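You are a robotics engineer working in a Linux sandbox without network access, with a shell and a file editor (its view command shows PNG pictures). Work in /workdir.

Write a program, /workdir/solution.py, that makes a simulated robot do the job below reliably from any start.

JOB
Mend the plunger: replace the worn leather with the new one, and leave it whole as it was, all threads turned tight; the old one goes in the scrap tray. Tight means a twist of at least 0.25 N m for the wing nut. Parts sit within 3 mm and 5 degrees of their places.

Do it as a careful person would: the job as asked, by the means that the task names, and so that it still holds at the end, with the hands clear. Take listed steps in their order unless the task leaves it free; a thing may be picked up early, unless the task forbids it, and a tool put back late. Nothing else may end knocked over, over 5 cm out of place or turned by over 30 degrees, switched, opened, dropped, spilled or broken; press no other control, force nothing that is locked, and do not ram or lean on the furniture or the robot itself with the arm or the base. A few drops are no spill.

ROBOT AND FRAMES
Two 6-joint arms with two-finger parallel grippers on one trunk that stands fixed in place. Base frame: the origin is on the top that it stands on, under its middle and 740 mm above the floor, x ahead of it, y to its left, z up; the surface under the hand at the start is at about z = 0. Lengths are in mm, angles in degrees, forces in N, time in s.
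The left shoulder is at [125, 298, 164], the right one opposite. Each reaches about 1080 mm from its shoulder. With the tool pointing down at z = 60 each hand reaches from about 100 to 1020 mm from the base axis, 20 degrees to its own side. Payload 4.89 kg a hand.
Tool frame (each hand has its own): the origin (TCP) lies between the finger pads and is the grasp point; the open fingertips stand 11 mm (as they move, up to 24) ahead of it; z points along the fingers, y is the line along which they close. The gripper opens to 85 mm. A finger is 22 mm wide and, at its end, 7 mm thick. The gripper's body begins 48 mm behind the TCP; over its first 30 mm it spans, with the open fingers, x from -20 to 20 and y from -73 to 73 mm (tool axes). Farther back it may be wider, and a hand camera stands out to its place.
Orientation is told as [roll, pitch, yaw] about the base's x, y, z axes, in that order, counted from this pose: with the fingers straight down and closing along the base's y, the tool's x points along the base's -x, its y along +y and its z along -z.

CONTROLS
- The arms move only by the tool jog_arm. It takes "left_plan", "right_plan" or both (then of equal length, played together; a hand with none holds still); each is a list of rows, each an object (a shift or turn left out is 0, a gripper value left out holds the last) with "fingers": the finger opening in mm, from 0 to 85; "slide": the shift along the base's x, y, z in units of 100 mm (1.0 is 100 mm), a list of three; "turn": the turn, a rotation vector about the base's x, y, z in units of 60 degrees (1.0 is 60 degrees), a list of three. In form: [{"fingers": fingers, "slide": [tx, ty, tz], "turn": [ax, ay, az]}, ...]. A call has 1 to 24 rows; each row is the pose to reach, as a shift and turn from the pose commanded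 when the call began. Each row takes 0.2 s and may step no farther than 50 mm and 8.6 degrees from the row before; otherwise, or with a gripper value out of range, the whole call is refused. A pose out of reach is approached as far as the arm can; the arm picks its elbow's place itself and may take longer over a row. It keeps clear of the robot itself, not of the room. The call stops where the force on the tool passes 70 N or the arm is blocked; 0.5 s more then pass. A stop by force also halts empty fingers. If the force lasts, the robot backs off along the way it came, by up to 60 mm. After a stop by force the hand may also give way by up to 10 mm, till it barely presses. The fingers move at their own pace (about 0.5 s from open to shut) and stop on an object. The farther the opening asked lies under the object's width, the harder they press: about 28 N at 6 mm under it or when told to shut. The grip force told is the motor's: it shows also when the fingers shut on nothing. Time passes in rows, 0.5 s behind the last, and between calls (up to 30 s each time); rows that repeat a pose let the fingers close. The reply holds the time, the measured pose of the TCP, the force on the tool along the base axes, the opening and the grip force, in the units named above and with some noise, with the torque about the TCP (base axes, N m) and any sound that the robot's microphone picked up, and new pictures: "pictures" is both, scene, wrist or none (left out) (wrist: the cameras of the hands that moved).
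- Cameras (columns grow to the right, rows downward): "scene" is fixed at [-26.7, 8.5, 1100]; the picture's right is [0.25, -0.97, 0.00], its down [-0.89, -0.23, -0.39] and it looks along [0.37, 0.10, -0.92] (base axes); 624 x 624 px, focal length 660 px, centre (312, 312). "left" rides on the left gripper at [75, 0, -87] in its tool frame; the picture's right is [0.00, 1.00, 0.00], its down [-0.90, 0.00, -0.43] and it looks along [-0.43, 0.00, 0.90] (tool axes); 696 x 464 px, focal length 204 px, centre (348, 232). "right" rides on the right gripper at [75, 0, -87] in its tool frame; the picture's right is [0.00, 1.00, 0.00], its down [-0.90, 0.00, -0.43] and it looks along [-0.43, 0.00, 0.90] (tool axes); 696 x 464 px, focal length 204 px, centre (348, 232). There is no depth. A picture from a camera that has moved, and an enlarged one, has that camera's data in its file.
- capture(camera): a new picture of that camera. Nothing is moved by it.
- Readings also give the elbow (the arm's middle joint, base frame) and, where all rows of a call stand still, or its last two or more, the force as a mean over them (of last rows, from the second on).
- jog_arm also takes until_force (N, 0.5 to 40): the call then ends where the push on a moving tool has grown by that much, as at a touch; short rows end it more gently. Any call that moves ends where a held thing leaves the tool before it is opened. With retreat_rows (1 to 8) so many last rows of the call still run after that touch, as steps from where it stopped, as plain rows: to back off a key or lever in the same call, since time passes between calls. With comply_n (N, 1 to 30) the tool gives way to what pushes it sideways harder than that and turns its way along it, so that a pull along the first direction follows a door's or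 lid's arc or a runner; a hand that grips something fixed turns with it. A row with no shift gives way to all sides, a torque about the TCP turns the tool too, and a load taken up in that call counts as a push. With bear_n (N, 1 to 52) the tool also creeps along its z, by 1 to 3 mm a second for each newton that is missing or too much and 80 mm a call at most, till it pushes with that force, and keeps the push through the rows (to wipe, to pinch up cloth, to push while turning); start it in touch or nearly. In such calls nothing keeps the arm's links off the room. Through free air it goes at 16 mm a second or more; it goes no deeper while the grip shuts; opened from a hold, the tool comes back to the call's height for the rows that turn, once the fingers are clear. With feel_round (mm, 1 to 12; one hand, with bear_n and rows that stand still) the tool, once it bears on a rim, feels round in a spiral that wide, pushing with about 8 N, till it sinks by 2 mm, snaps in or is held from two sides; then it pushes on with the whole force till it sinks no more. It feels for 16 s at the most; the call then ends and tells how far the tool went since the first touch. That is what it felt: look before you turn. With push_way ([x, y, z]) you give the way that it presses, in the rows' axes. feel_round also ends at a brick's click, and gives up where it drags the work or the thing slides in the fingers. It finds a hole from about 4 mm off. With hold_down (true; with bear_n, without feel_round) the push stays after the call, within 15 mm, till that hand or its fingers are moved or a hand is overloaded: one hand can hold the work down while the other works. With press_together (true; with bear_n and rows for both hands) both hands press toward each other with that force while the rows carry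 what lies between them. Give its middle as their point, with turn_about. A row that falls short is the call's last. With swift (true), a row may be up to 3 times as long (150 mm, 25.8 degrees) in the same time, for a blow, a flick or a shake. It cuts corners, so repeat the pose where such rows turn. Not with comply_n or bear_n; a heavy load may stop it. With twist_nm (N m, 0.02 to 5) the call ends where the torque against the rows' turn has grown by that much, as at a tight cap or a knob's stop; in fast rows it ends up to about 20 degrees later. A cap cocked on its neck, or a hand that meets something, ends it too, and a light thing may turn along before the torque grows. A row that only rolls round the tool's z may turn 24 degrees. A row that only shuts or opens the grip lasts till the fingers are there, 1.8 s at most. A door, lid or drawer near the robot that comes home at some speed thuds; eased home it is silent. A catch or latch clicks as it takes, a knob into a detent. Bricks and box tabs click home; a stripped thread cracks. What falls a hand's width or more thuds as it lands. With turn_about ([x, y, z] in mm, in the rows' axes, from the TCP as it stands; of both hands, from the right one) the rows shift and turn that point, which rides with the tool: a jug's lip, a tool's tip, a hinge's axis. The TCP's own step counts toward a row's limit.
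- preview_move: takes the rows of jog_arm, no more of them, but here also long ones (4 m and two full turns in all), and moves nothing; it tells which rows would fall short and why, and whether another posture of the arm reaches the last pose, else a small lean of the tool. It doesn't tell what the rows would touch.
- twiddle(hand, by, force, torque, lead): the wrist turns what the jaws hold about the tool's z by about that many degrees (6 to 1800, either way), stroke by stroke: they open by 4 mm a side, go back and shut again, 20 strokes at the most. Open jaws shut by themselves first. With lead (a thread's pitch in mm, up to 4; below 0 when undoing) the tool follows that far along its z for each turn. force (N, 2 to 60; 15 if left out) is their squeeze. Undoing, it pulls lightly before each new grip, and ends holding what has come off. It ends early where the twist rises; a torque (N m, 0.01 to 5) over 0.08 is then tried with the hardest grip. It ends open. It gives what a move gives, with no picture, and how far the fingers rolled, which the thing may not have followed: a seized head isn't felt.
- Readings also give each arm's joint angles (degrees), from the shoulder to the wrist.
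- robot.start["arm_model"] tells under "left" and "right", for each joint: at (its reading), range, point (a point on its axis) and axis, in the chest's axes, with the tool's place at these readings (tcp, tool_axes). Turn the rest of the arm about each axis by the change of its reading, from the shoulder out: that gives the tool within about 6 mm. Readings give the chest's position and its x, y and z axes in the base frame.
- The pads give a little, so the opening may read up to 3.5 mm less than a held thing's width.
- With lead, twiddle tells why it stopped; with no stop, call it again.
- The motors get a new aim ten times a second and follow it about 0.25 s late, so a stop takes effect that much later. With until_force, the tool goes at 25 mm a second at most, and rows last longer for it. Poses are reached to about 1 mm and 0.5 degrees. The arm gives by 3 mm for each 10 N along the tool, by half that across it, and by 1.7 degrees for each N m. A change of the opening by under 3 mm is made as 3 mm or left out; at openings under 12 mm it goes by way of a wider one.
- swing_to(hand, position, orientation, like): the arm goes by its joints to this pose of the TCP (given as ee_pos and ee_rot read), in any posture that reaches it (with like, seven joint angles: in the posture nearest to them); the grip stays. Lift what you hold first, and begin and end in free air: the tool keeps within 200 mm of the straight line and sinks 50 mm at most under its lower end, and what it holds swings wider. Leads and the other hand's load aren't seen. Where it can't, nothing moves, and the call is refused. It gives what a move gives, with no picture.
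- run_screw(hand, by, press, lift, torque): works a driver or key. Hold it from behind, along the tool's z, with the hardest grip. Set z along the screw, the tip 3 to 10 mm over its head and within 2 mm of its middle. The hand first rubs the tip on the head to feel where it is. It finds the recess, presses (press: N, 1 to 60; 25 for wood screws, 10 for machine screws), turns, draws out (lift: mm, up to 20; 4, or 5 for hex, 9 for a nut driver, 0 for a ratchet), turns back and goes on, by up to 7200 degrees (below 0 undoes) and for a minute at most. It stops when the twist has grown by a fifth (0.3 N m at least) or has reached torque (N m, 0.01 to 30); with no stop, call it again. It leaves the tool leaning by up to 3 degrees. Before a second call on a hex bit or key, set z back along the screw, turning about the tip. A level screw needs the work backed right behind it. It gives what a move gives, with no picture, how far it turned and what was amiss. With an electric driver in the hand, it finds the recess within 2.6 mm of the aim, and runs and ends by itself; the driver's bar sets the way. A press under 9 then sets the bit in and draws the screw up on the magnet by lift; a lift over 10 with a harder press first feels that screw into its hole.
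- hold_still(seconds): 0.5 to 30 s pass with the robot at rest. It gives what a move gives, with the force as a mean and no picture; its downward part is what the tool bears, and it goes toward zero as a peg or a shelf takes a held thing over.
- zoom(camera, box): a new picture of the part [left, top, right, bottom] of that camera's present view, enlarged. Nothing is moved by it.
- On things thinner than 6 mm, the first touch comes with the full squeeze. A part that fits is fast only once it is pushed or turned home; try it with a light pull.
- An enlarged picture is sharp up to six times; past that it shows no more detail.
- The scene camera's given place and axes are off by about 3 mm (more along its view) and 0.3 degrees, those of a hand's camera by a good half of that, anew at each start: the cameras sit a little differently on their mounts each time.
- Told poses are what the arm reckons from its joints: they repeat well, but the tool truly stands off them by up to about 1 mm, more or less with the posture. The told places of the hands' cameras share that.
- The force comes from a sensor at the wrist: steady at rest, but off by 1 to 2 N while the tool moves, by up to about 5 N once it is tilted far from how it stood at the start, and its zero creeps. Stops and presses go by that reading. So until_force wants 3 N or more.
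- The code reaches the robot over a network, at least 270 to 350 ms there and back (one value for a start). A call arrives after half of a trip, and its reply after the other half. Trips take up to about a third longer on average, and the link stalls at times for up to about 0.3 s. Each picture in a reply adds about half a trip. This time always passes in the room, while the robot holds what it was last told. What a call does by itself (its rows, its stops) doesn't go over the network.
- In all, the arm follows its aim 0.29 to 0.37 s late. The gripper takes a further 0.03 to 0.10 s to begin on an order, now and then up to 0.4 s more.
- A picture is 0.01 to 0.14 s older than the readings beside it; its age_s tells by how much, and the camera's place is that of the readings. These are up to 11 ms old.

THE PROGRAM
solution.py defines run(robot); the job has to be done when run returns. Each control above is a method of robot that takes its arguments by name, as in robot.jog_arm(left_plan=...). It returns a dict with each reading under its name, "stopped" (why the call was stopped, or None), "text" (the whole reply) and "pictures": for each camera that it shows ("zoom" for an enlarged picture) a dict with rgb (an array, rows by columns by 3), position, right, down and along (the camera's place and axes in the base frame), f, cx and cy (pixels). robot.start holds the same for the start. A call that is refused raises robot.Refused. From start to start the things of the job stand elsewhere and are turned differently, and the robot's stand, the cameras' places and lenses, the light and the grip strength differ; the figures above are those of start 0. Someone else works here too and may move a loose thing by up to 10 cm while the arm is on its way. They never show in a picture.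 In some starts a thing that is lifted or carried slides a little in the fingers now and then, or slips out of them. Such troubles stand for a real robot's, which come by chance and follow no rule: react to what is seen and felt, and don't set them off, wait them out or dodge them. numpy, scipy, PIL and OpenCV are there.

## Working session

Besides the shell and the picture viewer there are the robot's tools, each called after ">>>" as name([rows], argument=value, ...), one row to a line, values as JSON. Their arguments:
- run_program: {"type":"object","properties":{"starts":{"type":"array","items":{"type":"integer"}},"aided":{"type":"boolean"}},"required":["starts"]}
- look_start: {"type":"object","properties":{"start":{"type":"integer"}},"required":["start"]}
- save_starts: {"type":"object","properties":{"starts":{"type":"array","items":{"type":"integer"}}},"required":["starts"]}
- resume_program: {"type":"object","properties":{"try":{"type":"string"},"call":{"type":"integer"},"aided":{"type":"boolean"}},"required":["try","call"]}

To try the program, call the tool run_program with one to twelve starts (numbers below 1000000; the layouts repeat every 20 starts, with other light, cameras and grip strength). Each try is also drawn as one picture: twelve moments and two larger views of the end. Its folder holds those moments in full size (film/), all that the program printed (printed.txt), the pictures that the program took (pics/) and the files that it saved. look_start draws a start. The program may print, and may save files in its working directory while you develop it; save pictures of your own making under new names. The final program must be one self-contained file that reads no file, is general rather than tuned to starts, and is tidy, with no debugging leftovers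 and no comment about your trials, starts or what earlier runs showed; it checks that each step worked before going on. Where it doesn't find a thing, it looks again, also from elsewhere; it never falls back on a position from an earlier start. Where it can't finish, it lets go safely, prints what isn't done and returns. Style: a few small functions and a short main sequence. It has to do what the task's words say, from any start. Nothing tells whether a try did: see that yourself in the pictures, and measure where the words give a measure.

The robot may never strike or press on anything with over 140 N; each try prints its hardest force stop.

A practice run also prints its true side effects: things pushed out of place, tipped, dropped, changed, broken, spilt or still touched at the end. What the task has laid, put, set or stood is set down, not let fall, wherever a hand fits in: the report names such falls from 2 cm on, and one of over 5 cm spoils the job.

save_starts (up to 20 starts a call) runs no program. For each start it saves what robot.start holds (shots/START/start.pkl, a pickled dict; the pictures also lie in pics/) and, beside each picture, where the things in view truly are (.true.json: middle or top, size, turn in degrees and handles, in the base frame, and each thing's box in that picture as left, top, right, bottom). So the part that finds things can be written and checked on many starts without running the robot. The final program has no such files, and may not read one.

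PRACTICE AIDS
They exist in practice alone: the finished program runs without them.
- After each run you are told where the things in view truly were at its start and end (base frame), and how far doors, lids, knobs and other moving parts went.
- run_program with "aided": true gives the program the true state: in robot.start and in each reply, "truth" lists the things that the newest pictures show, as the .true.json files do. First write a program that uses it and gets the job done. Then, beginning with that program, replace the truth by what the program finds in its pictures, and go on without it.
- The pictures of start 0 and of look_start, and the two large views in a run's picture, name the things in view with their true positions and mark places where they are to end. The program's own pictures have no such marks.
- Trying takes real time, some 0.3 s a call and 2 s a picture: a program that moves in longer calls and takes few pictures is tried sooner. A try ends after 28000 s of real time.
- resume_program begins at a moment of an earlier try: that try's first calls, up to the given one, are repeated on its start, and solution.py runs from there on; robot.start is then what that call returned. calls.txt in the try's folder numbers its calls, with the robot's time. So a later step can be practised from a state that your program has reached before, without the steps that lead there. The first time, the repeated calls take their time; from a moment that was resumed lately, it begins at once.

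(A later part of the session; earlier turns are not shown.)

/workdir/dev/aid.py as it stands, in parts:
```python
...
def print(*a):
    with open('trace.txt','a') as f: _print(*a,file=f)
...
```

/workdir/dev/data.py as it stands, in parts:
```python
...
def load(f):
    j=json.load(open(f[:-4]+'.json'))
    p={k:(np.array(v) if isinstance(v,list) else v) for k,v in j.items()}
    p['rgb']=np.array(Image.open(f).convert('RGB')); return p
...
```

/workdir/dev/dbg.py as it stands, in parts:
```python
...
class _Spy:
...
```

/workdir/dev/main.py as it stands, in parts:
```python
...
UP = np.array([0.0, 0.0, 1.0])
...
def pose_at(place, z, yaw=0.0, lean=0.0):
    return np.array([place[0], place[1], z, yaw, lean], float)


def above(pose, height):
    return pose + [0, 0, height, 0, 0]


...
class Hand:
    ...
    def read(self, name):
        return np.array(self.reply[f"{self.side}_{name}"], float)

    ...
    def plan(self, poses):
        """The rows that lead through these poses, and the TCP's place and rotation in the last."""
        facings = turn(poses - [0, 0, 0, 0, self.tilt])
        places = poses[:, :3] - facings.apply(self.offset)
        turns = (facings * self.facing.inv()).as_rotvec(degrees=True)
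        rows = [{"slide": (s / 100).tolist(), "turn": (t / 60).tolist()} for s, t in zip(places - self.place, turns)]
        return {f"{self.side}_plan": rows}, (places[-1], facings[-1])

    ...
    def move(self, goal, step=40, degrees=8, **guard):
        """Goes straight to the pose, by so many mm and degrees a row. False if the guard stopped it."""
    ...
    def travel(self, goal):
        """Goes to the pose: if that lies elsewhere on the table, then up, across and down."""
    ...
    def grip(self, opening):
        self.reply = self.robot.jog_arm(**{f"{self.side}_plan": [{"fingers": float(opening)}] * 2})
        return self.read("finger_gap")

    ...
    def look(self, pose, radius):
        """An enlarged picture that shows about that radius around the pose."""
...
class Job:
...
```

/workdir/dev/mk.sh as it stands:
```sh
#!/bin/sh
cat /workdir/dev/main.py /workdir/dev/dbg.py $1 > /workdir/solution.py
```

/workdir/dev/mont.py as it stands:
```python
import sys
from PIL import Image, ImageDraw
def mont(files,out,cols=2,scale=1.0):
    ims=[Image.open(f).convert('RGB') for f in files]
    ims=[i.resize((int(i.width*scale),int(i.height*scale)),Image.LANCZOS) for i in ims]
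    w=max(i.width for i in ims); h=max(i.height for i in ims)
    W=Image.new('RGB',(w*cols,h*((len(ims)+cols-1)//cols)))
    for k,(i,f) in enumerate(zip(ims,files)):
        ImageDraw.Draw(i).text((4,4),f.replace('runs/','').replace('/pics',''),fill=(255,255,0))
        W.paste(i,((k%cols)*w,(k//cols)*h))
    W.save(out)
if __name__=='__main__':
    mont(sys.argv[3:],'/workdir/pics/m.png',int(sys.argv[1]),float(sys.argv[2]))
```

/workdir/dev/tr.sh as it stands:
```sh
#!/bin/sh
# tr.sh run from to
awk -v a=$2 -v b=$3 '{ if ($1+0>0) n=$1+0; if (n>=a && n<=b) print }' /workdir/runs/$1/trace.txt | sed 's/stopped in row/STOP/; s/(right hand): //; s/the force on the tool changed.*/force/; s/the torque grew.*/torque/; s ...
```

```bash
cd /workdir; dev/tr.sh 022_start29 112 200 190 | grep -v "{'f'"; python3 - <<'E'
import json
for r in ('30','31'):
    L=json.load(open(f'runs/022_start{r}/log.json'))
    print(r, [l['truth'].get('wing nut') for l in L[9:10]])
E
```

```text
113 t=272.8 n=2  p=[255.9,-99.8,173.8] r=[-0.3,0.2,0.0] F=[0.5,-0.4,0.6] Tz=0.02 gap=40.5 g=0.0
114 t=274.1 n=2  p=[255.5,-99.9,172.7] r=[0.2,-0.4,0.0] F=[0.3,-0.5,1.2] Tz=0.02 gap=40.5 g=0.1
115 t=276.8 n=9 {'until_force': 10} p=[255.8,-98.9,140.5] r=[0.2,-0.4,0.0] F=[0.3,-0.6,1.1] Tz=0.02 gap=40.5 g=0.1
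117 t=280.0 n=4  p=[255.9,-99.5,149.1] r=[0.2,-0.4,0.0] F=[-0.1,-0.8,-1.0] Tz=0.01 gap=24.9 g=29.2
118 t=281.4 n=2  p=[255.3,-99.6,150.1] r=[-0.3,0.1,0.0] F=[0.9,-0.9,-1.5] Tz=0.0 gap=24.9 g=28.8
119 pic12 SEE worn leather [255.3 -99.9 102.5   0.    0. ] s=0.18 c=0.75 true [254.0, -100.0, 113.0] -90.0 tilt 1
120 t=283.6 n=4  p=[255.7,-99.6,141.4] r=[-0.3,0.1,0.0] F=[-0.3,-0.8,-0.2] Tz=0.03 gap=24.9 g=28.1
121 t=285.3 n=4  p=[255.4,-99.6,140.0] r=[-0.3,0.1,0.0] F=[-2.6,-2.7,10.8] Tz=0.05 gap=24.9 g=29.0
122 t=287.2 n=5  p=[255.6,-99.2,140.1] r=[-0.2,-0.1,14.6] F=[-0.8,-1.5,9.1] Tz=0.01 gap=24.9 g=28.9
123 t=289.9 n=9  p=[255.5,-99.6,139.9] r=[-0.2,-0.1,-14.9] F=[1.6,-1.8,8.2] Tz=0.07 gap=24.9 g=28.6
124 t=291.8 n=5  p=[255.3,-99.5,139.8] r=[-0.1,-0.3,-0.3] F=[1.7,-1.9,9.0] Tz=-0.07 gap=24.9 g=28.5
125 t=293.9 n=6  p=[255.4,-99.7,150.3] r=[-0.1,-0.1,-0.1] F=[0.5,-0.5,-1.0] Tz=-0.01 gap=24.9 g=29.1
126 pic13 SEE worn leather [255.3 -99.9 103.8   0.    0. ] s=0.21 c=0.75 true [254.0, -100.0, 113.0] -89.0 tilt 0
127 t=296.1 n=4  p=[255.4,-99.6,141.5] r=[-0.1,-0.1,-0.1] F=[-0.3,-0.7,-0.1] Tz=0.02 gap=24.9 g=29.0
128 t=298.0 n=5  p=[255.4,-99.8,139.5] r=[-0.1,-0.2,-0.1] F=[-3.2,-3.9,16.9] Tz=0.02 gap=24.9 g=28.7
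129 t=299.9 n=5  p=[255.6,-99.3,139.5] r=[0.0,-0.3,14.6] F=[-0.7,-3.4,16.8] Tz=-0.12 gap=24.9 g=28.3
130 t=302.6 n=9  p=[256.3,-99.8,139.4] r=[0.0,-0.3,-14.8] F=[0.4,-3.8,16.8] Tz=0.13 gap=24.9 g=28.7
131 t=304.5 n=5  p=[256.0,-99.6,139.4] r=[0.0,-0.3,-0.3] F=[0.4,-3.0,16.4] Tz=-0.12 gap=24.9 g=28.7
132 t=306.9 n=7  p=[255.2,-99.8,150.2] r=[0.0,-0.1,-0.1] F=[0.5,-0.8,-1.2] Tz=0.0 gap=24.9 g=28.1
133 pic14 SEE worn leather [255.3 -99.9 102.6   0.    0. ] s=0.19 c=0.75 true [254.0, -100.0, 113.0] -90.0 tilt 0
134 t=309.1 n=4  p=[255.2,-99.8,141.7] r=[0.0,-0.3,-0.1] F=[3.0,-0.8,0.5] Tz=0.02 gap=24.9 g=28.5
135 t=311.4 n=7  p=[255.6,-100.0,139.3] r=[0.0,-0.2,-0.1] F=[-5.0,-4.9,28.2] Tz=0.01 gap=24.9 g=28.8
136 t=313.3 n=5  p=[256.6,-99.1,139.3] r=[0.0,-0.4,14.9] F=[1.2,-2.3,26.2] Tz=-0.06 gap=24.4 g=27.8
137 t=316.0 n=9  p=[257.0,-99.8,139.2] r=[0.0,-0.2,-14.5] F=[1.2,-5.8,26.7] Tz=0.23 gap=24.4 g=27.5
138 t=317.9 n=5  p=[256.4,-99.5,139.2] r=[0.1,0.0,-0.5] F=[-2.0,-5.8,27.3] Tz=-0.18 gap=24.0 g=27.2
139 t=320.4 n=8  p=[255.6,-100.2,149.6] r=[0.0,-0.1,-0.1] F=[4.4,-0.8,-2.2] Tz=-0.01 gap=24.0 g=27.1
140 pic15 SEE worn leather [255.3 -99.9 102.8   0.    0. ] s=0.25 c=0.75 true [254.0, -100.0, 112.0] -105.0 tilt 0
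141 t=322.6 n=4  p=[255.5,-100.0,142.3] r=[0.1,-0.1,-0.1] F=[3.5,-1.6,0.7] Tz=0.01 gap=24.0 g=26.7
SETBACK the worn leather clings to the follower plate
143 t=325.8 n=4  p=[254.3,-100.0,200.4] r=[0.1,-0.1,-0.1] F=[0.1,-0.7,-0.3] Tz=0.0 gap=37.6 g=0.0
144 t=327.1 n=2  p=[255.9,-99.8,200.3] r=[0.0,-0.1,-0.1] F=[0.1,-0.6,-0.1] Tz=0.01 gap=37.6 g=0.2
145 t=328.5 n=2  p=[255.8,-99.7,188.2] r=[-0.4,0.4,-0.1] F=[0.2,-1.0,0.5] Tz=0.01 gap=37.6 g=0.0
146 pic16 SEE follower plate [255.  -99.6 111.4   0.    0. ] s=0.75 c=1.00 true [255.0, -100.0, 119.0] -105.0 tilt 0
148 t=331.8 n=2  p=[255.7,-99.9,172.6] r=[-0.5,0.4,-0.1] F=[0.3,-0.6,0.6] Tz=0.02 gap=40.7 g=0.0
149 t=334.5 n=9 {'until_force': 10} p=[255.8,-99.0,141.1] r=[-0.4,0.3,-0.1] F=[0.1,-0.6,0.9] Tz=0.03 gap=40.7 g=0.0
151 t=337.7 n=4  p=[255.5,-99.5,149.5] r=[-0.4,0.4,-0.1] F=[0.2,-0.5,-1.1] Tz=0.0 gap=24.0 g=28.7
152 pic17 SEE worn leather [255.3 -99.9 101.6   0.    0. ] s=0.18 c=0.75 true [254.0, -99.0, 111.0] -106.0 tilt 0
153 t=339.9 n=4  p=[255.7,-99.2,141.3] r=[-0.4,0.3,-0.1] F=[0.4,-0.7,-0.4] Tz=0.03 gap=24.0 g=28.4
154 t=341.6 n=4  p=[255.7,-99.1,140.8] r=[-0.5,0.3,-0.1] F=[-1.9,-2.8,11.2] Tz=0.0 gap=24.0 g=28.8
155 t=343.5 n=5  p=[256.0,-99.3,140.6] r=[-0.4,0.1,15.1] F=[0.6,-2.6,11.2] Tz=-0.07 gap=24.0 g=28.1
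156 t=346.2 n=9  p=[255.9,-99.6,140.1] r=[-0.3,-0.2,-14.7] F=[0.7,-3.0,11.0] Tz=0.11 gap=24.0 g=28.2
157 t=348.1 n=5  p=[256.3,-99.6,139.7] r=[-0.1,-0.1,-0.2] F=[-1.1,-2.0,10.9] Tz=-0.07 gap=24.0 g=28.8
158 t=350.2 n=6  p=[255.5,-99.6,150.0] r=[-0.2,0.0,-0.1] F=[0.1,-1.2,-1.2] Tz=-0.01 gap=24.0 g=28.7
159 pic18 SEE worn leather [255.3 -99.9  92.9   0.    0. ] s=0.16 c=0.75 true [255.0, -99.0, 103.0] -105.0 tilt 0
160 t=352.5 n=8  p=[255.2,-99.6,172.3] r=[-0.2,-0.1,-0.1] F=[-0.1,-0.6,-0.2] Tz=-0.01 gap=14.7 g=0.1 STOP 6 the held thing left the tool; 
SETBACK a part slipped out of the fingers
162 t=355.5 n=3  p=[255.1,-99.9,199.8] r=[-0.2,0.0,-0.1] F=[0.2,-0.5,-0.5] Tz=-0.01 gap=28.8 g=0.1
163 t=356.8 n=2  p=[255.1,-99.8,188.1] r=[-0.2,0.0,-0.1] F=[-0.1,-0.7,1.2] Tz=0.01 gap=28.8 g=0.2
164 pic19 SEE follower plate [255.6 -99.9 111.3   0.    0. ] s=0.74 c=1.00 true [255.0, -100.0, 119.0] -105.0 tilt 0
166 t=360.1 n=2  p=[255.3,-99.6,173.1] r=[-0.2,0.0,-0.1] F=[0.0,-0.7,0.7] Tz=0.02 gap=39.6 g=0.2
167 t=363.0 n=10 {'until_force': 10} p=[255.5,-99.5,140.6] r=[-0.2,0.0,-0.1] F=[-0.2,-0.9,0.8] Tz=0.03 gap=39.6 g=0.1
169 t=366.3 n=4  p=[255.4,-99.6,149.7] r=[-0.2,0.0,-0.1] F=[-0.1,-1.2,-1.0] Tz=0.01 gap=24.0 g=28.6
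170 pic20 SEE worn leather [255.3 -99.9  96.    0.    0. ] s=0.14 c=0.75 true [255.0, -99.0, 103.0] -105.0 tilt 0
171 t=369.3 n=8  p=[255.4,-99.7,181.4] r=[-0.2,0.0,-0.1] F=[0.0,-0.9,-0.9] Tz=0.01 gap=24.0 g=28.2
172 t=370.6 n=2  p=[255.3,-99.7,199.3] r=[-0.2,0.0,-0.1] F=[0.4,-1.0,-1.0] Tz=0.0 gap=24.0 g=28.6
173 pic21 SEE follower plate HELD [255.7 -99.4 169.3   0.   -0.2] s=0.81 c=0.67 true [255.0, -100.0, 178.0] -105.0 tilt 0
174 t=372.9 n=7  p=[255.9,-99.9,279.8] r=[-0.1,-0.1,-0.1] F=[-0.1,-1.3,-0.4] Tz=-0.01 gap=14.7 g=0.2 STOP 4 the held thing left the tool; 
SETBACK a part slipped out of the fingers
176 t=376.5 n=6  p=[255.4,-99.5,188.2] r=[-0.2,0.0,0.0] F=[0.1,-1.2,0.4] Tz=0.03 gap=28.8 g=0.0
177 pic22 SEE follower plate [255.6 -99.4 111.6   0.    0. ] s=0.73 c=1.00 true [255.0, -100.0, 119.0] -75.0 tilt 0
179 t=379.9 n=2  p=[255.6,-99.5,173.0] r=[-0.2,-0.1,0.0] F=[0.0,-1.1,0.7] Tz=0.02 gap=40.7 g=0.1
180 t=382.6 n=9 {'until_force': 10} p=[255.7,-99.3,141.0] r=[-0.2,-0.1,0.0] F=[-0.2,-1.2,0.1] Tz=0.03 gap=40.7 g=0.0
182 t=385.8 n=4  p=[255.7,-99.2,150.2] r=[-0.2,-0.1,0.0] F=[0.1,-1.1,-0.9] Tz=0.0 gap=24.0 g=28.7
183 pic23 SEE worn leather [255.3 -99.9  91.5   0.    0. ] s=0.13 c=0.67 true [255.0, -99.0, 103.0] -105.0 tilt 0
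184 t=388.9 n=8  p=[255.4,-99.6,182.0] r=[-0.2,-0.1,0.0] F=[0.2,-0.7,-1.3] Tz=-0.01 gap=24.0 g=29.4
185 t=390.2 n=2  p=[255.3,-99.7,199.9] r=[-0.2,0.0,0.0] F=[-0.4,-0.7,-0.8] Tz=-0.01 gap=24.0 g=28.5
186 pic24 SEE follower plate HELD [255.3 -99.5 169.9   0.   -0.2] s=0.78 c=0.67 true [255.0, -100.0, 178.0] -74.0 tilt 0
187 t=393.1 n=7  p=[255.4,-99.3,340.3] r=[-0.2,-0.1,0.0] F=[-0.1,-1.3,-1.2] Tz=-0.01 gap=24.0 g=28.7
188 t=395.0 n=5  p=[350.7,25.3,339.7] r=[-0.1,-0.1,0.0] F=[-0.1,-2.0,-0.7] Tz=0.01 gap=24.0 g=29.5
190 preview every row is in reach
191 t=397.7 n=5  p=[209.9,19.8,339.9] r=[-0.2,0.0,-0.1] F=[0.5,-1.1,-0.4] Tz=0.02 gap=24.0 g=28.8
192 t=401.6 n=15  p=[210.3,20.2,66.1] r=[-0.2,-0.1,0.0] F=[0.1,-0.9,0.2] Tz=0.01 gap=24.0 g=29.1
193 t=406.8 n=24 {'until_force': 3} p=[210.5,19.8,29.5] r=[-0.2,-0.1,0.0] F=[-0.4,-1.4,2.8] Tz=0.04 gap=24.0 g=28.6 STOP 22 force
195 t=410.4 n=6  p=[210.4,20.1,90.2] r=[-0.2,-0.1,0.0] F=[-0.2,-1.1,-0.4] Tz=-0.01 gap=40.7 g=0.1
196 pic26 SEE follower plate [210.3  20.3   0.    0.    0. ] s=1.03 c=1.00 true [210.0, 20.0, 8.0] -75.0 tilt 0
STEP scrap worn leather axis [255.3 -99.9] mount [-75.2  -0.   85.1] grey [143. 154. 160.]
197 t=413.0 n=6  p=[209.8,19.9,200.0] r=[-0.2,-0.1,0.0] F=[0.1,-0.9,-0.4] Tz=-0.01 gap=40.7 g=0.1
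198 t=414.9 n=5  p=[255.4,-99.6,199.4] r=[-0.1,0.0,0.0] F=[0.0,-0.4,0.4] Tz=0.02 gap=40.7 g=0.1
199 t=416.2 n=2  p=[255.4,-99.4,188.0] r=[-0.2,0.0,0.0] F=[0.0,-0.5,1.1] Tz=0.01 gap=40.7 g=0.1
200 pic27 SEE worn leather [255.4 -99.   93.7   0.    0. ] s=0.76 c=1.00 true [255.0, -99.0, 103.0] -105.0 tilt 0
30 [{'name': 'wing nut', 'centre': [251.0, 213.0, 9.0], 'size': [47.0, 21.0, 24.0], 'yaw': -180.0, 'tilt': 97, 'foot_top_z': [-9.0, 26.0]}]
31 [{'name': 'wing nut', 'centre': [339.0, -34.0, 9.0], 'size': [47.0, 21.0, 24.0], 'yaw': 79.0, 'tilt': 94, 'foot_top_z': [-8.0, 27.0]}]
```

```bash
cd /workdir; a=$(ls runs/022_start30/pics/*zoom.png | sed -n '10,11p'); b=$(ls runs/022_start31/pics/*zoom.png | sed -n '10,11p'); python3 dev/mont.py 2 1 $a $b; dev/tr.sh 022_start31 113 135 150
```

```text
113 t=268.1 n=4  p=[380.4,-149.8,340.1] r=[0.1,0.0,0.1] F=[-0.2,0.0,0.1] Tz=-0.03 gap=50.2 g=0.0
115 pic12 SEE wing nut [305.1 -77.2   0.    1.1   0. ] s=0.36 c=0.42 true [339.0, -34.0, 9.0] 79.0 tilt 94
116 pic13 SEE wing nut [ 299.9 -158.4    0.    55.6    0. ] s=0.17 c=0.50 true [339.0, -34.0, 9.0] 79.0 tilt 94
117 pic14 SEE wing nut [342.2 -51.6   0.   -1.7   0. ] s=0.27 c=0.58 true [339.0, -34.0, 9.0] 79.0 tilt 94
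118 t=272.8 n=5  p=[304.3,-49.9,340.2] r=[0.1,0.0,0.1] F=[0.2,-0.8,0.1] Tz=-0.03 gap=50.2 g=0.1
120 pic16 SEE wing nut [ 338.4 -120.4    0.   -17.3    0. ] s=0.30 c=0.42 true [339.0, -34.0, 9.0] 79.0 tilt 94
121 pic17 SEE wing nut [334.6 -29.1   0.  -75.8   0. ] s=0.23 c=0.92 true [339.0, -34.0, 9.0] 79.0 tilt 94
122 pic18 SEE wing nut [ 329.7 -158.8    0.   -86.7    0. ] s=0.15 c=1.00 true [339.0, -34.0, 9.0] 79.0 tilt 94
123 t=277.5 n=5  p=[430.5,-50.0,339.9] r=[0.1,0.0,0.1] F=[-0.4,0.2,0.6] Tz=-0.03 gap=50.2 g=0.1
125 pic20 SEE wing nut [ 548.2 -223.1    0.    17.4    0. ] s=0.30 c=0.42 true [339.0, -34.0, 9.0] 79.0 tilt 94
126 pic21 SEE wing nut [588.2 132.1   0.   56.5   0. ] s=0.21 c=0.58 true [339.0, -34.0, 9.0] 79.0 tilt 94
127 pic22 SEE wing nut [334.3 -29.2   0.  -82.2   0. ] s=0.30 c=0.83 true [339.0, -34.0, 9.0] 79.0 tilt 94
128 t=282.3 n=6  p=[304.6,-199.8,340.0] r=[0.1,0.0,0.1] F=[0.5,0.3,0.5] Tz=-0.02 gap=50.2 g=0.1
130 pic24 SEE wing nut [ 329.  -160.2    0.   -56.5    0. ] s=0.20 c=1.00 true [339.0, -34.0, 9.0] 79.0 tilt 94
131 pic25 SEE wing nut [ 119.8 -472.6    0.   -18.9    0. ] s=0.18 c=1.00 true [339.0, -34.0, 9.0] 79.0 tilt 94
132 pic26 SEE wing nut [  91.3 -495.7    0.   -27.4    0. ] s=0.22 c=1.00 true [339.0, -34.0, 9.0] 79.0 tilt 94
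133 t=287.2 n=5  p=[429.8,-200.1,340.5] r=[0.1,0.0,0.1] F=[-0.1,-0.4,0.3] Tz=-0.03 gap=50.2 g=0.0
135 pic28 SEE wing nut [ 553.2 -254.4    0.    -0.7    0. ] s=0.38 c=0.25 true [339.0, -34.0, 9.0] 79.0 tilt 94
```

View /workdir/pics/m.png

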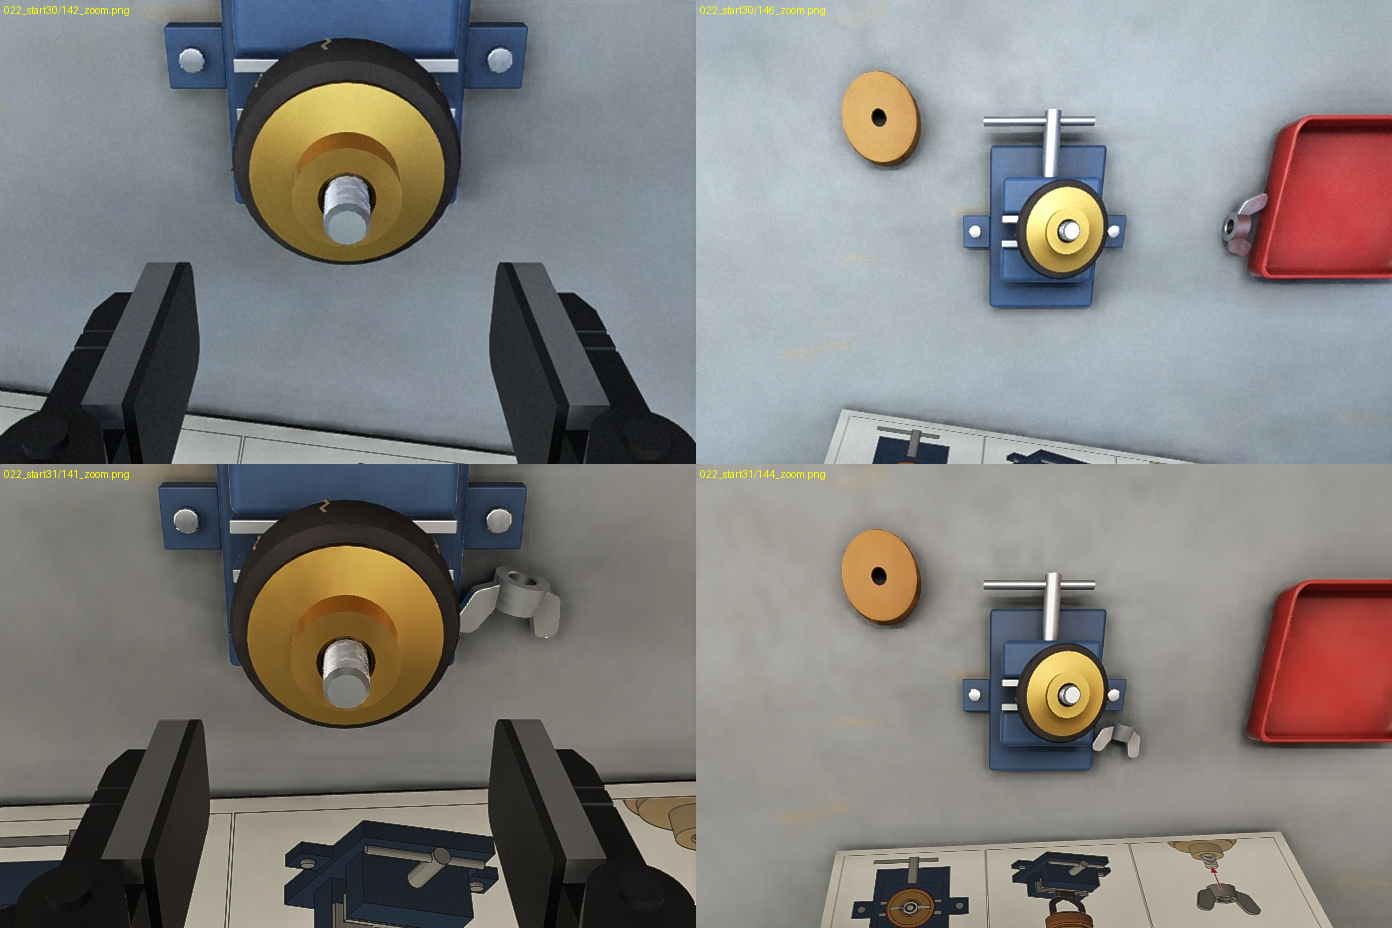

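```bash
cd /workdir; ls runs/022_start31/pics/*zoom.png | sed -n '15p;19p;23p;27p;31p;35p' > /tmp/l; python3 dev/mont.py 3 0.75 $(cat /tmp/l); cat dev/lib.py | head -70
```

```text
import numpy as np
from scipy.spatial.transform import Rotation as Rot
np.set_printoptions(precision=2,suppress=True,linewidth=200)
def proj(p,X):
    d=np.array(X,float)-p['position']
    z=d@p['along']
    return p['cx']+p['f']*(d@p['right'])/z, p['cy']+p['f']*(d@p['down'])/z
def zoom(robot,cam,p,X,half):
    u,v=proj(p,X)
    w=half*p['rgb'].shape[1]/p['rgb'].shape[0]
    return robot.zoom(camera=cam,box=[int(u-w),int(v-half),int(u+w),int(v+half)])
STD=('time','left_','right_','chest','right joints','left joints')
class A:
    def __init__(s,robot,hand):
        s.r=robot; s.h=hand; s.last=robot.start; s.sync()
    def sync(s):
        s.cp=s.pos(); s.cr=s.rot()
    def pos(s): return np.array(s.last[s.h+'_ee_pos'])
    def rot(s): return Rot.from_euler('xyz',s.last[s.h+'_ee_rot'],degrees=True)
    def show(s,tag,r):
        s.last=r; h=s.h
        extra=[l for l in r['text'].split('\n') if not l.startswith(STD) or 'mean' in l and h in l]
        print(f"{tag} t={r['time']} p={r[h+'_ee_pos']} yaw={r[h+'_ee_rot'][2]} F={r[h+'_ft_force']} Tz={r[h+'_torque'][2]} gap={r[h+'_finger_gap']} g={r[h+'_gripper_force']}".replace(', ',','),str(r['stopped'])[:70] if r['stopped'] else '',*[e[:150] for e in extra if not e.startswith('stopped in') and 'mean force' not in e])
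        return r
    def jog(s,rows,tag='jog',**kw):
        r=s.r.jog_arm(**{s.h+'_plan':rows},**kw)
        s.cp=s.cp+100*np.array(rows[-1].get('slide',[0,0,0])); s.cr=Rot.from_rotvec(60*np.array(rows[-1].get('turn',[0,0,0])),degrees=True)*s.cr
        s.show(tag,r)
        if r['stopped'] or 'out of reach' in r['text'] or 'bear_n' in kw or 'comply_n' in kw: s.sync()
        return r
    def go(s,p,rpy=None,fingers=None,step=40,hold=0,tag='go',**kw):
        d=np.array(p)-s.cp
        rv=np.zeros(3) if rpy is None else (Rot.from_euler('xyz',rpy,degrees=True)*s.cr.inv()).as_rotvec(degrees=True)
        n=int(max(1,np.ceil(np.linalg.norm(d)/step),np.ceil(np.linalg.norm(rv)/8)))
        rows=[dict(slide=list(d*min(i+1,n)/n/100),turn=list(rv*min(i+1,n)/n/60)) for i in range(n+hold)]
        if fingers is not None:
            for r in rows: r['fingers']=fingers
        return s.jog(rows,tag,**kw)
    def grip(s,w,n=1,**kw): return s.jog([dict(fingers=w)]*n,f'grip{w}',**kw)
    def roll(s,deg,dz=0,step=15,**kw):
        n=int(np.ceil(abs(deg)/step))
        return s.jog([dict(slide=[0,0,dz*(i+1)/n/100],turn=[0,0,deg*(i+1)/n/60]) for i in range(n)],f'roll{deg}',**kw)
    def tw(s,**kw):
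        r=s.show('twiddle',s.r.twiddle(hand=s.h,**kw)); s.sync(); return r
def truth(r,name):
    for a in r.get('truth',[]):
        if a['name']==name: return a

def tr(r,*names):
    for a in r.get('truth',[]):
        if a['name'] in names: print('   TRUE',a['name'],a.get('centre'),'yaw',a.get('yaw'),'tilt',a.get('tilt'),a.get('foot_top_z'))
```

View /workdir/pics/m.png

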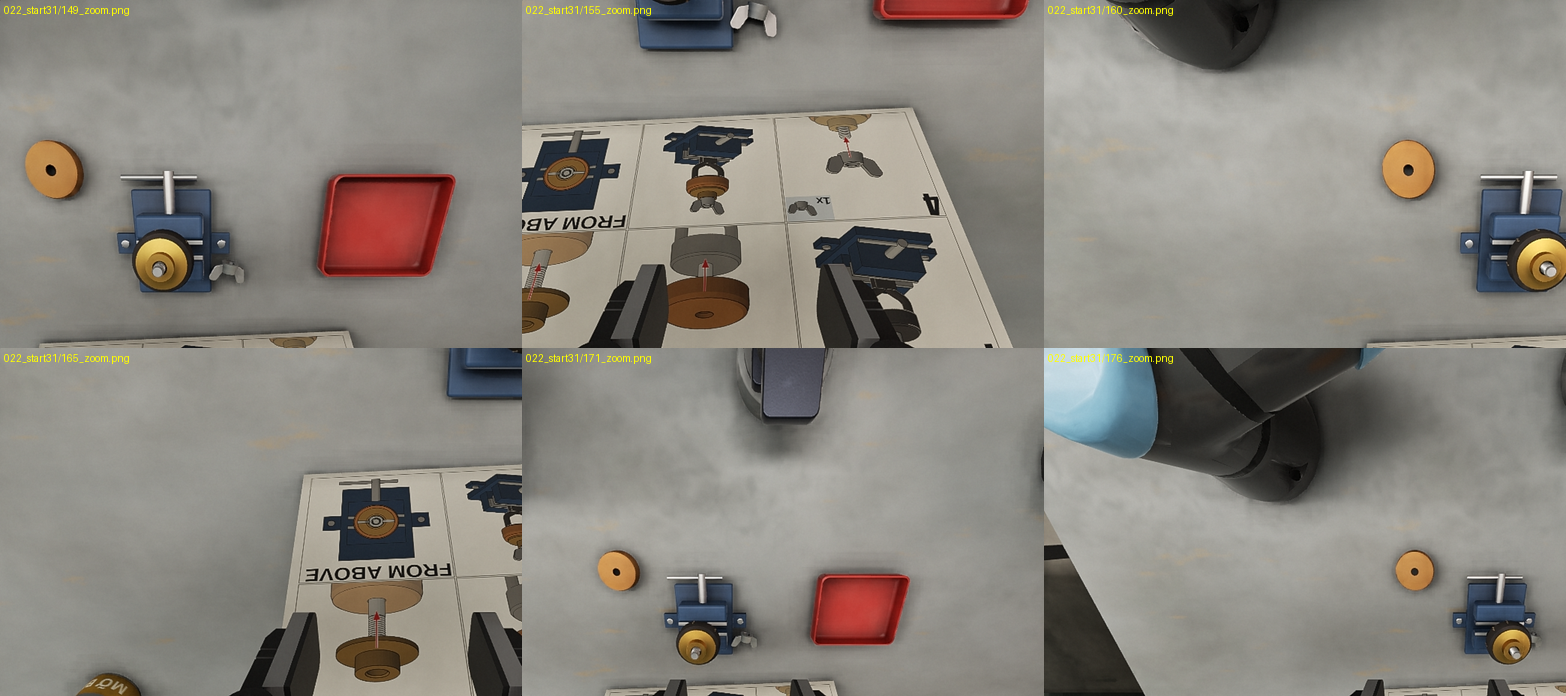

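```bash
cd /workdir; cat > dev/ex.py <<'E'

def TR(job, *names):
    r = job.robot.r.capture(camera='right')
    out = {}
    for a in r.get('truth', []):
        if a['name'] in names: print('   TRUE', a['name'], a.get('centre'), 'yaw', a.get('yaw'), 'tilt', a.get('tilt')); out[a['name']] = a
    return out
def ST(hand, tag=''):
    print(tag, 'pose', hand.pose, 'F', hand.read('ft_force'), 'gap', hand.read('finger_gap'), 'g', hand.read('gripper_force'))
def setup(robot, axis, mount, grey):
    r = _Spy(robot)
    start = dict(robot.hold_still(seconds=0.5))
    start['pictures'] = {s: robot.capture(camera=s)['pictures'][s] for s in ('right', 'left')}
    r.start = start
    job = Job(r); job.axis = np.array(axis, float); job.hand.mount = np.array(mount, float); job.hand.grey = np.array(grey, float)
    return job
E
grep STEP runs/022_start31/trace.txt runs/022_start30/trace.txt| grep lay_aside
cat > dev/e1.py <<'E'
def run(robot):
    job = setup(robot, AX, MO, GR); hand = job.hand
    hand.offset = -13 * UP
    for x in (120, 200, 280, 360, 440):
        line = []
        for y in (-340, -260, -180, -100, -20, 60, 140, 220):
            ok = ''
            for yaw, c in ((-90, 'R'), (-45, 'r'), (0, 'F'), (45, 'l'), (90, 'L'), (180, 'B')):
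                p = pose_at((x, y), 16, yaw, 60)
                rows, _ = hand.plan(np.array([pose_at((x, y), 200, yaw / 2, 0), pose_at((x, y), 170, yaw, 0), pose_at((x, y), 40, yaw, 0), pose_at((x, y), 40, yaw, 30), p]))
                ok += c if 'every row is in reach' in robot.preview_move(**rows)['text'] else '.'
            line.append(ok)
        print(x, *line)
E
sed -n 1,3p runs/022_start31/calls.txt; sed -n 111,115p runs/022_start31/calls.txt | cut -c1-120
```

```text
runs/022_start31/trace.txt:STEP lay_aside wing nut axis [305.4 -99.9] mount [-74.9  -2.3  87.9] grey [136. 134. 127.]
runs/022_start30/trace.txt:STEP lay_aside wing nut axis [255.2  50. ] mount [-73.8  -0.5  85.7] grey [155. 166. 172.]
1 4.3 s jog_arm
2 6.8 s jog_arm
3 10.3 s jog_arm
111 263.5 s zoom
112 266.3 s jog_arm
113 268.1 s jog_arm
114 268.4 s zoom
115 269.3 s zoom
```

```bash
cd /workdir; cat > dev/s31.py <<'E'
AX, MO, GR = (305.4, -99.9), (-74.9, -2.3, 87.9), (136, 134, 127)
E
cat > dev/s30.py <<'E'
AX, MO, GR = (255.2, 50), (-73.8, -0.5, 85.7), (155, 166, 172)
E
cat >> dev/e1.py <<'E'
    # fetch the lying nut by its axis grip
    t = TR(job, 'wing nut')['wing nut']
    hand.grip(36)
    yaw = 79 + 90 - 180
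    for yw in (-101,):
        p = pose_at((339, -34), 9, yw)
        hand.travel(above(p, 40)); ST(hand, 'over')
        hand.look(p, 48)
        ok = hand.move(p, 3, until_force=5); ST(hand, f'down {ok}')
        hand.grip(8); ST(hand, 'grip')
        hand.move(above(hand.pose, 30), 5); TR(job, 'wing nut'); hand.look(hand.pose, 48)
        hand.travel(pose_at((280, -270), 40, -90))
        hand.move(pose_at((280, -270), 0, -90), 2, until_force=3); ST(hand, 'set')
        hand.grip(36); hand.move(above(hand.pose, 40)); TR(job, 'wing nut'); hand.look(pose_at((280, -270), 0), 48)
E
dev/mk.sh "dev/ex.py dev/s31.py dev/e1.py"
```

```text
(no output)
```

>>> resume_program(try="runs/022_start31", call=113, aided=true)

```text
start 31: the program ran to its end; ended at 382 s after 261 calls; force stops 0; side effects: none; picture: runs/023_start31/film.png
truly, at the start (base frame, mm): new leather middle [226.0, -227.0, 9.0], turned -35.0 degrees; follower plate middle [305.0, -100.0, 119.0], turned -90.0 degrees; wing nut middle [305.0, -100.0, 138.0], turned -90.0 degrees; worn leather middle [305.0, -100.0, 103.0], turned -90.0 degrees; scrap top [285.0, 140.0, 4.0], turned -90.0 degrees; leaflet middle [526.0, -76.0, 133.0], turned -87.0 degrees; grease tin middle [740.0, -580.0, 25.0], turned -90.0 degrees; scrap tray middle [285.0, 140.0, 14.0], turned -90.0 degrees
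truly, at the end (base frame, mm): new leather middle [226.0, -227.0, 9.0], turned -35.0 degrees; follower plate middle [305.0, -100.0, 119.0], turned -90.0 degrees; wing nut middle [286.0, -275.0, 9.0], turned 92.0 degrees; worn leather middle [305.0, -100.0, 103.0], turned -90.0 degrees; scrap top [285.0, 140.0, 4.0], turned -90.0 degrees; leaflet middle [526.0, -76.0, 133.0], turned -87.0 degrees; scrap tray middle [285.0, 140.0, 14.0], turned -90.0 degrees
120 ...... ...... ..FlL. .rFlLB .rFlL. RrFlL. RrFl.. RrFl.B
200 ...... ...... .rFlL. .rFlLB .rFlL. RrFlL. RrFlL. RrFl.B
280 .rFlL. .rFlL. .rFlL. .rFlLB RrFlL. RrFlL. RrFlL. RrFl.B
360 RrFlL. RrFlL. RrFlL. RrFlLB RrFlLB RrFlLB RrFlLB RrF..B
440 RrFlL. RrFlL. RrFlLB RrFlLB RrFlLB RrFlLB RrF.LB RrF..B
   TRUE wing nut [339.0, -34.0, 9.0] yaw 79.0 tilt 94
over pose [ 339.  -34.   49. -101.    0.] F [ 0.  -0.4  0.9] gap 36.0 g 0.0
down False pose [ 339.   -34.    19.5 -101.     0. ] F [-0.2  0.1  1. ] gap 36.0 g 0.1
grip pose [ 339.   -34.    19.5 -101.     0. ] F [-0.6 -0.9  3.4] gap 11.9 g 18.4
   TRUE wing nut [343.0, -40.0, 38.0] yaw 80.0 tilt 91
set pose [ 280.  -270.    21.4  -90.     0. ] F [-0.3 -0.2  0.4] gap 11.9 g 18.5
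   TRUE wing nut [286.0, -275.0, 9.0] yaw 92.0 tilt 97
```

```bash
cd /workdir; ls runs/023_start31/pics/ | tail -22; python3 dev/mont.py 3 0.75 $(ls runs/023_start31/pics/*zoom.png | tail -3)
```

```text
146_right.json
146_right.png
147_left.json
147_left.png
393_right.json
393_right.png
397_zoom.json
397_zoom.png
402_right.json
402_right.png
403_zoom.json
403_zoom.png
410_right.json
410_right.png
412_zoom.json
412_zoom.png
```

View /workdir/pics/m.png

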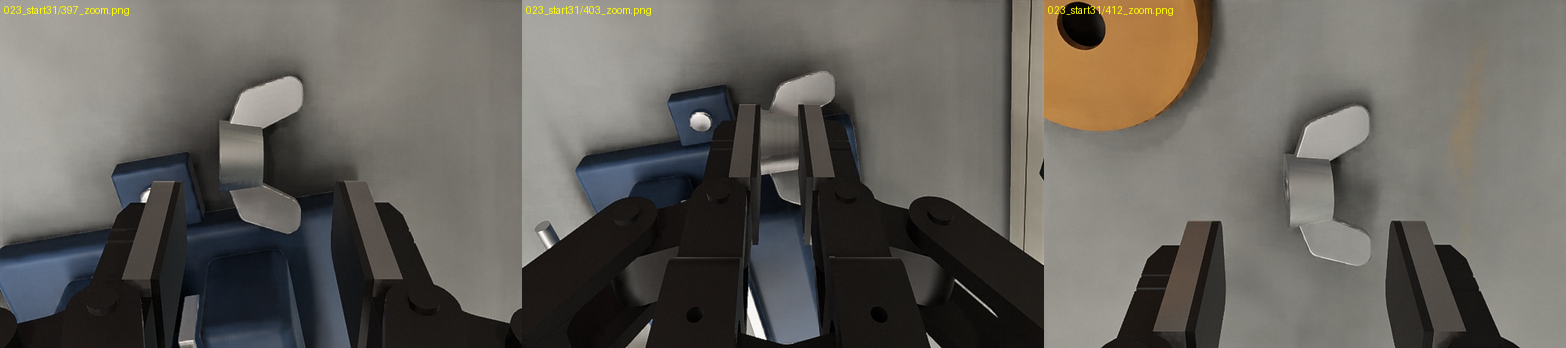

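```bash
cd /workdir; cat > dev/e2.py <<'E'
def flip(job, name, at, h, yaw0, yaw, opening, squeeze, R, lean=45, force=8, spot=None):
    hand = job.hand
    hand.offset, hand.tilt = -13 * UP, 0.0
    hand.grip(opening)
    p = pose_at(at, h, yaw0)
    hand.travel(above(p, 40))
    ok = hand.move(p, 3, until_force=5); ST(hand, f'down {ok}')
    hand.grip(squeeze); ST(hand, 'grip')
    hand.move(above(p, 40), 5)
    p = pose_at(at if spot is None else spot, 45, yaw, 0)
    hand.travel(p)
    hand.move(p + [0, 0, 0, 0, lean]); TR(job, name)
    hand.move(p + [0, 0, -35, 0, lean], 2, until_force=3); ST(hand, 'touch')
    d = np.array([np.cos(np.radians(yaw)), np.sin(np.radians(yaw)), 0, 0, 0])
    for k in range(3):
        hand.move(hand.pose + d * R * 0.5, 1.2, bear_n=force, push_way=[0, 0, -1]); ST(hand, 'roll'); TR(job, name)
    hand.grip(opening)
    hand.move(above(hand.pose, 50), 10)
    hand.move(hand.pose * [1, 1, 1, 1, 0]); hand.look(hand.pose * [1, 1, 0, 1, 0], 60)
    return TR(job, name)[name]
def run(robot):
    job = setup(robot, AX, MO, GR); hand = job.hand
    hand.offset = -13 * UP
    t = flip(job, 'wing nut', (286 + 4, -275), 9, 182, -45, 60, 38, 23, spot=(330, -330))
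    t = flip(job, 'new leather', (226, -227), 9, -30, -45, 74, 52, 30, spot=(330, -420))
    t = flip(job, 'new leather', t['centre'], 9, -30, -45, 74, 52, 30, spot=(330, -420))
E
dev/mk.sh "dev/ex.py dev/s31.py dev/e2.py"; tail -1 runs/023_start31/calls.txt
```

```text
374 381.8 s zoom
```

>>> resume_program(try="runs/023_start31", call=374, aided=true)

```text
start 31: the program crashed; ended at 399 s after 8 calls; force stops 0; side effects: none; picture: runs/024_start31/film.png
truly, at the start (base frame, mm): new leather middle [226.0, -227.0, 9.0], turned -35.0 degrees; follower plate middle [305.0, -100.0, 119.0], turned -90.0 degrees; wing nut middle [305.0, -100.0, 138.0], turned -90.0 degrees; worn leather middle [305.0, -100.0, 103.0], turned -90.0 degrees; scrap top [285.0, 140.0, 4.0], turned -90.0 degrees; leaflet middle [526.0, -76.0, 133.0], turned -87.0 degrees; grease tin middle [740.0, -580.0, 25.0], turned -90.0 degrees; scrap tray middle [285.0, 140.0, 14.0], turned -90.0 degrees
truly, at the end (base frame, mm): new leather middle [226.0, -227.0, 9.0], turned -35.0 degrees; follower plate middle [305.0, -100.0, 119.0], turned -90.0 degrees; wing nut middle [286.0, -275.0, 9.0], turned 92.0 degrees; worn leather middle [305.0, -100.0, 103.0], turned -90.0 degrees; scrap top [285.0, 140.0, 4.0], turned -90.0 degrees; leaflet middle [526.0, -76.0, 133.0], turned -87.0 degrees; scrap tray middle [285.0, 140.0, 14.0], turned -90.0 degrees
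setback 5 the right arm did not get where it was sent
Traceback (most recent call last):
  File "solution.py", line 741, in run
    t = flip(job, 'wing nut', (286 + 4, -275), 9, 182, -45, 60, 38, 23, spot=(330, -330))
  File "solution.py", line 723, in flip
    hand.travel(above(p, 40))
    ~~~~~~~~~~~^^^^^^^^^^^^^^
  File "solution.py", line 284, in travel
    self.move(goal, 20)
    ~~~~~~~~~^^^^^^^^^^
  File "solution.py", line 267, in move
    if not all(self.jog(poses, **guard) for poses in np.array_split(path, (len(path) + 23) // 24)):
           ~~~^^^^^^^^^^^^^^^^^^^^^^^^^^^^^^^^^^^^^^^^^^^^^^^^^^^^^^^^^^^^^^^^^^^^^^^^^^^^^^^^^^^^
  File "solution.py", line 267, in <genexpr>
    if not all(self.jog(poses, **guard) for poses in np.array_split(path, (len(path) + 23) // 24)):
               ~~~~~~~~^^^^^^^^^^^^^^^^
  File "solution.py", line 259, in jog
    raise Setback(f"the {self.side} arm did not get where it was sent")
<run_path>.Setback: the right arm did not get where it was sent
```

```bash
cd /workdir; cut -c1-330 runs/024_start31/trace.txt
```

```text
1 t=386.2 n=2 {'f': 60.0} p=[279.5,-269.7,72.9] r=[-0.2,0.0,-90.2] F=[-0.3,0.2,0.2] Tz=-0.03 gap=60.7 g=0.0
2 t=388.4 n=6  p=[279.4,-269.8,183.4] r=[0.3,0.0,-90.2] F=[-0.1,-0.8,-0.2] Tz=-0.03 gap=60.7 g=0.0
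3 t=393.0 n=18  p=[285.1,-272.6,182.9] r=[0.2,-0.1,50.0] F=[-0.4,-0.2,0.4] Tz=-0.03 gap=60.7 g=0.0
4 t=397.3 n=18  p=[289.9,-274.2,183.0] r=[0.2,-0.1,178.6] F=[-0.7,-0.2,0.1] Tz=-0.03 gap=60.7 g=0.0 right hand out of reach, approached as far as the arm can: row 17 (row 17: joint 6 at its 
5 t=398.9 n=8  p=[290.6,-272.2,148.9] r=[0.2,-0.1,179.0] F=[-0.8,-0.2,0.8] Tz=-0.04 gap=60.7 g=0.1 right hand out of reach, approached as far as the arm can: row 3 (row 3: joint 6 at its en
SETBACK the right arm did not get where it was sent
```

```bash
cd /workdir; sed -i 's/9, 182, -45/9, 177, -45/' dev/e2.py; dev/mk.sh "dev/ex.py dev/s31.py dev/e2.py"
```

```text
(no output)
```

>>> resume_program(try="runs/023_start31", call=374, aided=true)

```text
start 31: the program crashed; ended at 432 s after 21 calls; force stops 0; side effects: none; picture: runs/025_start31/film.png
truly, at the start (base frame, mm): new leather middle [226.0, -227.0, 9.0], turned -35.0 degrees; follower plate middle [305.0, -100.0, 119.0], turned -90.0 degrees; wing nut middle [305.0, -100.0, 138.0], turned -90.0 degrees; worn leather middle [305.0, -100.0, 103.0], turned -90.0 degrees; scrap top [285.0, 140.0, 4.0], turned -90.0 degrees; leaflet middle [526.0, -76.0, 133.0], turned -87.0 degrees; grease tin middle [740.0, -580.0, 25.0], turned -90.0 degrees; scrap tray middle [285.0, 140.0, 14.0], turned -90.0 degrees
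truly, at the end (base frame, mm): new leather middle [226.0, -227.0, 9.0], turned -35.0 degrees; follower plate middle [305.0, -100.0, 119.0], turned -90.0 degrees; wing nut middle [356.0, -338.0, 12.0], turned 150.0 degrees; worn leather middle [305.0, -100.0, 103.0], turned -90.0 degrees; scrap top [285.0, 140.0, 4.0], turned -90.0 degrees; leaflet middle [526.0, -76.0, 133.0], turned -87.0 degrees
down True pose [ 290. -275.    9.  177.    0.] F [-0.4  0.1  1. ] gap 60.7 g 0.0
grip pose [ 290. -275.    9.  177.    0.] F [-0.1  0.   0.9] gap 46.5 g 34.3
   TRUE wing nut [331.0, -331.0, 41.0] yaw -142.0 tilt 53
touch pose [ 330.  -330.    18.4  -45.    45. ] F [-1.2 -0.8  0.4] gap 45.9 g 34.3
setback 17 a part slipped out of the fingers
Traceback (most recent call last):
  File "solution.py", line 741, in run
    t = flip(job, 'wing nut', (286 + 4, -275), 9, 177, -45, 60, 38, 23, spot=(330, -330))
  File "solution.py", line 733, in flip
    hand.move(hand.pose + d * R * 0.5, 1.2, bear_n=force, push_way=[0, 0, -1]); ST(hand, 'roll'); TR(job, name)
    ~~~~~~~~~^^^^^^^^^^^^^^^^^^^^^^^^^^^^^^^^^^^^^^^^^^^^^^^^^^^^^^^^^^^^^^^^^
  File "solution.py", line 267, in move
    if not all(self.jog(poses, **guard) for poses in np.array_split(path, (len(path) + 23) // 24)):
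           ~~~^^^^^^^^^^^^^^^^^^^^^^^^^^^^^^^^^^^^^^^^^^^^^^^^^^^^^^^^^^^^^^^^^^^^^^^^^^^^^^^^^^^^
  File "solution.py", line 267, in <genexpr>
    if not all(self.jog(poses, **guard) for poses in np.array_split(path, (len(path) + 23) // 24)):
               ~~~~~~~~^^^^^^^^^^^^^^^^
  File "solution.py", line 257, in jog
    raise Setback("a part slipped out of the fingers")
<run_path>.Setback: a part slipped out of the fingers
```

```bash
cd /workdir; tail -5 runs/025_start31/trace.txt | cut -c1-330
```

```text
14 t=423.4 n=8  p=[329.9,-330.2,58.0] r=[-0.1,-0.3,-44.8] F=[-0.3,-0.4,0.6] Tz=-0.02 gap=46.5 g=34.2
15 t=425.8 n=7  p=[336.1,-336.1,54.1] r=[0.1,44.7,-45.1] F=[-1.5,-0.9,0.1] Tz=-0.25 gap=46.5 g=34.2
16 t=430.2 n=19 {'until_force': 3} p=[335.9,-336.1,27.6] r=[0.0,44.7,-45.1] F=[-1.2,-0.8,0.4] Tz=-0.22 gap=45.9 g=34.3 stopped in row 16 (right hand): the force on the tool changed by as much as was asked; the
17 t=431.8 n=11 {'bear_n': 8,'push_way': [0,0,-1]} p=[338.7,-338.3,24.7] r=[0.1,44.7,-45.0] F=[-2.0,-0.4,0.7] Tz=-0.22 gap=38.0 g=0.1 stopped in row 5 (right hand): the held thing left the tool; the commanded pose is now the
SETBACK a part slipped out of the fingers
```

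```bash
cd /workdir; cat > dev/e2.py <<'E'
def flip(job, name, at, h, yaw0, yaw, opening, squeeze, R, lean=45, force=8, spot=None, n=3, lean0=0):
    hand = job.hand
    hand.offset, hand.tilt = -13 * UP, 0.0
    hand.grip(opening)
    p = pose_at(at, h, yaw0, lean0)
    hand.travel(above(p, 40))
    ok = hand.move(p, 3, until_force=5); ST(hand, f'down {ok}')
    hand.grip(squeeze); ST(hand, 'grip')
    try:
        hand.move(above(p, 40), 5)
        p = pose_at(at if spot is None else spot, 45, yaw, 0)
        hand.travel(p)
        hand.move(p + [0, 0, 0, 0, lean]); TR(job, name)
        hand.move(p + [0, 0, -35, 0, lean], 2, until_force=3); ST(hand, 'touch')
        d = np.array([np.cos(np.radians(yaw)), np.sin(np.radians(yaw)), 0, 0, 0])
        for k in range(n):
            hand.move(hand.pose + d * R * 0.5, 1.2, bear_n=force, push_way=[0, 0, -1]); ST(hand, 'roll'); TR(job, name)
    except Setback: pass
    hand.grip(opening)
    hand.move(above(hand.pose, 50), 10)
    hand.move(hand.pose * [1, 1, 1, 1, 0]); hand.look(hand.pose * [1, 1, 0, 1, 0], 60)
    return TR(job, name)[name]
def run(robot):
    job = setup(robot, AX, MO, GR); hand = job.hand
    hand.offset = -13 * UP
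    t = flip(job, 'wing nut', (286 + 4, -275), 9, 177, -45, 60, 38, 23, lean=63, spot=(330, -300), n=0)
    t = flip(job, 'new leather', (226, -227), 9, -30, -45, 74, 52, 30, lean=60, spot=(360, -420), force=5)
    t = flip(job, 'new leather', t['centre'], 9, -30, -45, 74, 52, 30, lean=60, spot=(360, -420), force=8)
E
dev/mk.sh "dev/ex.py dev/s31.py dev/e2.py"
```

```text
(no output)
```

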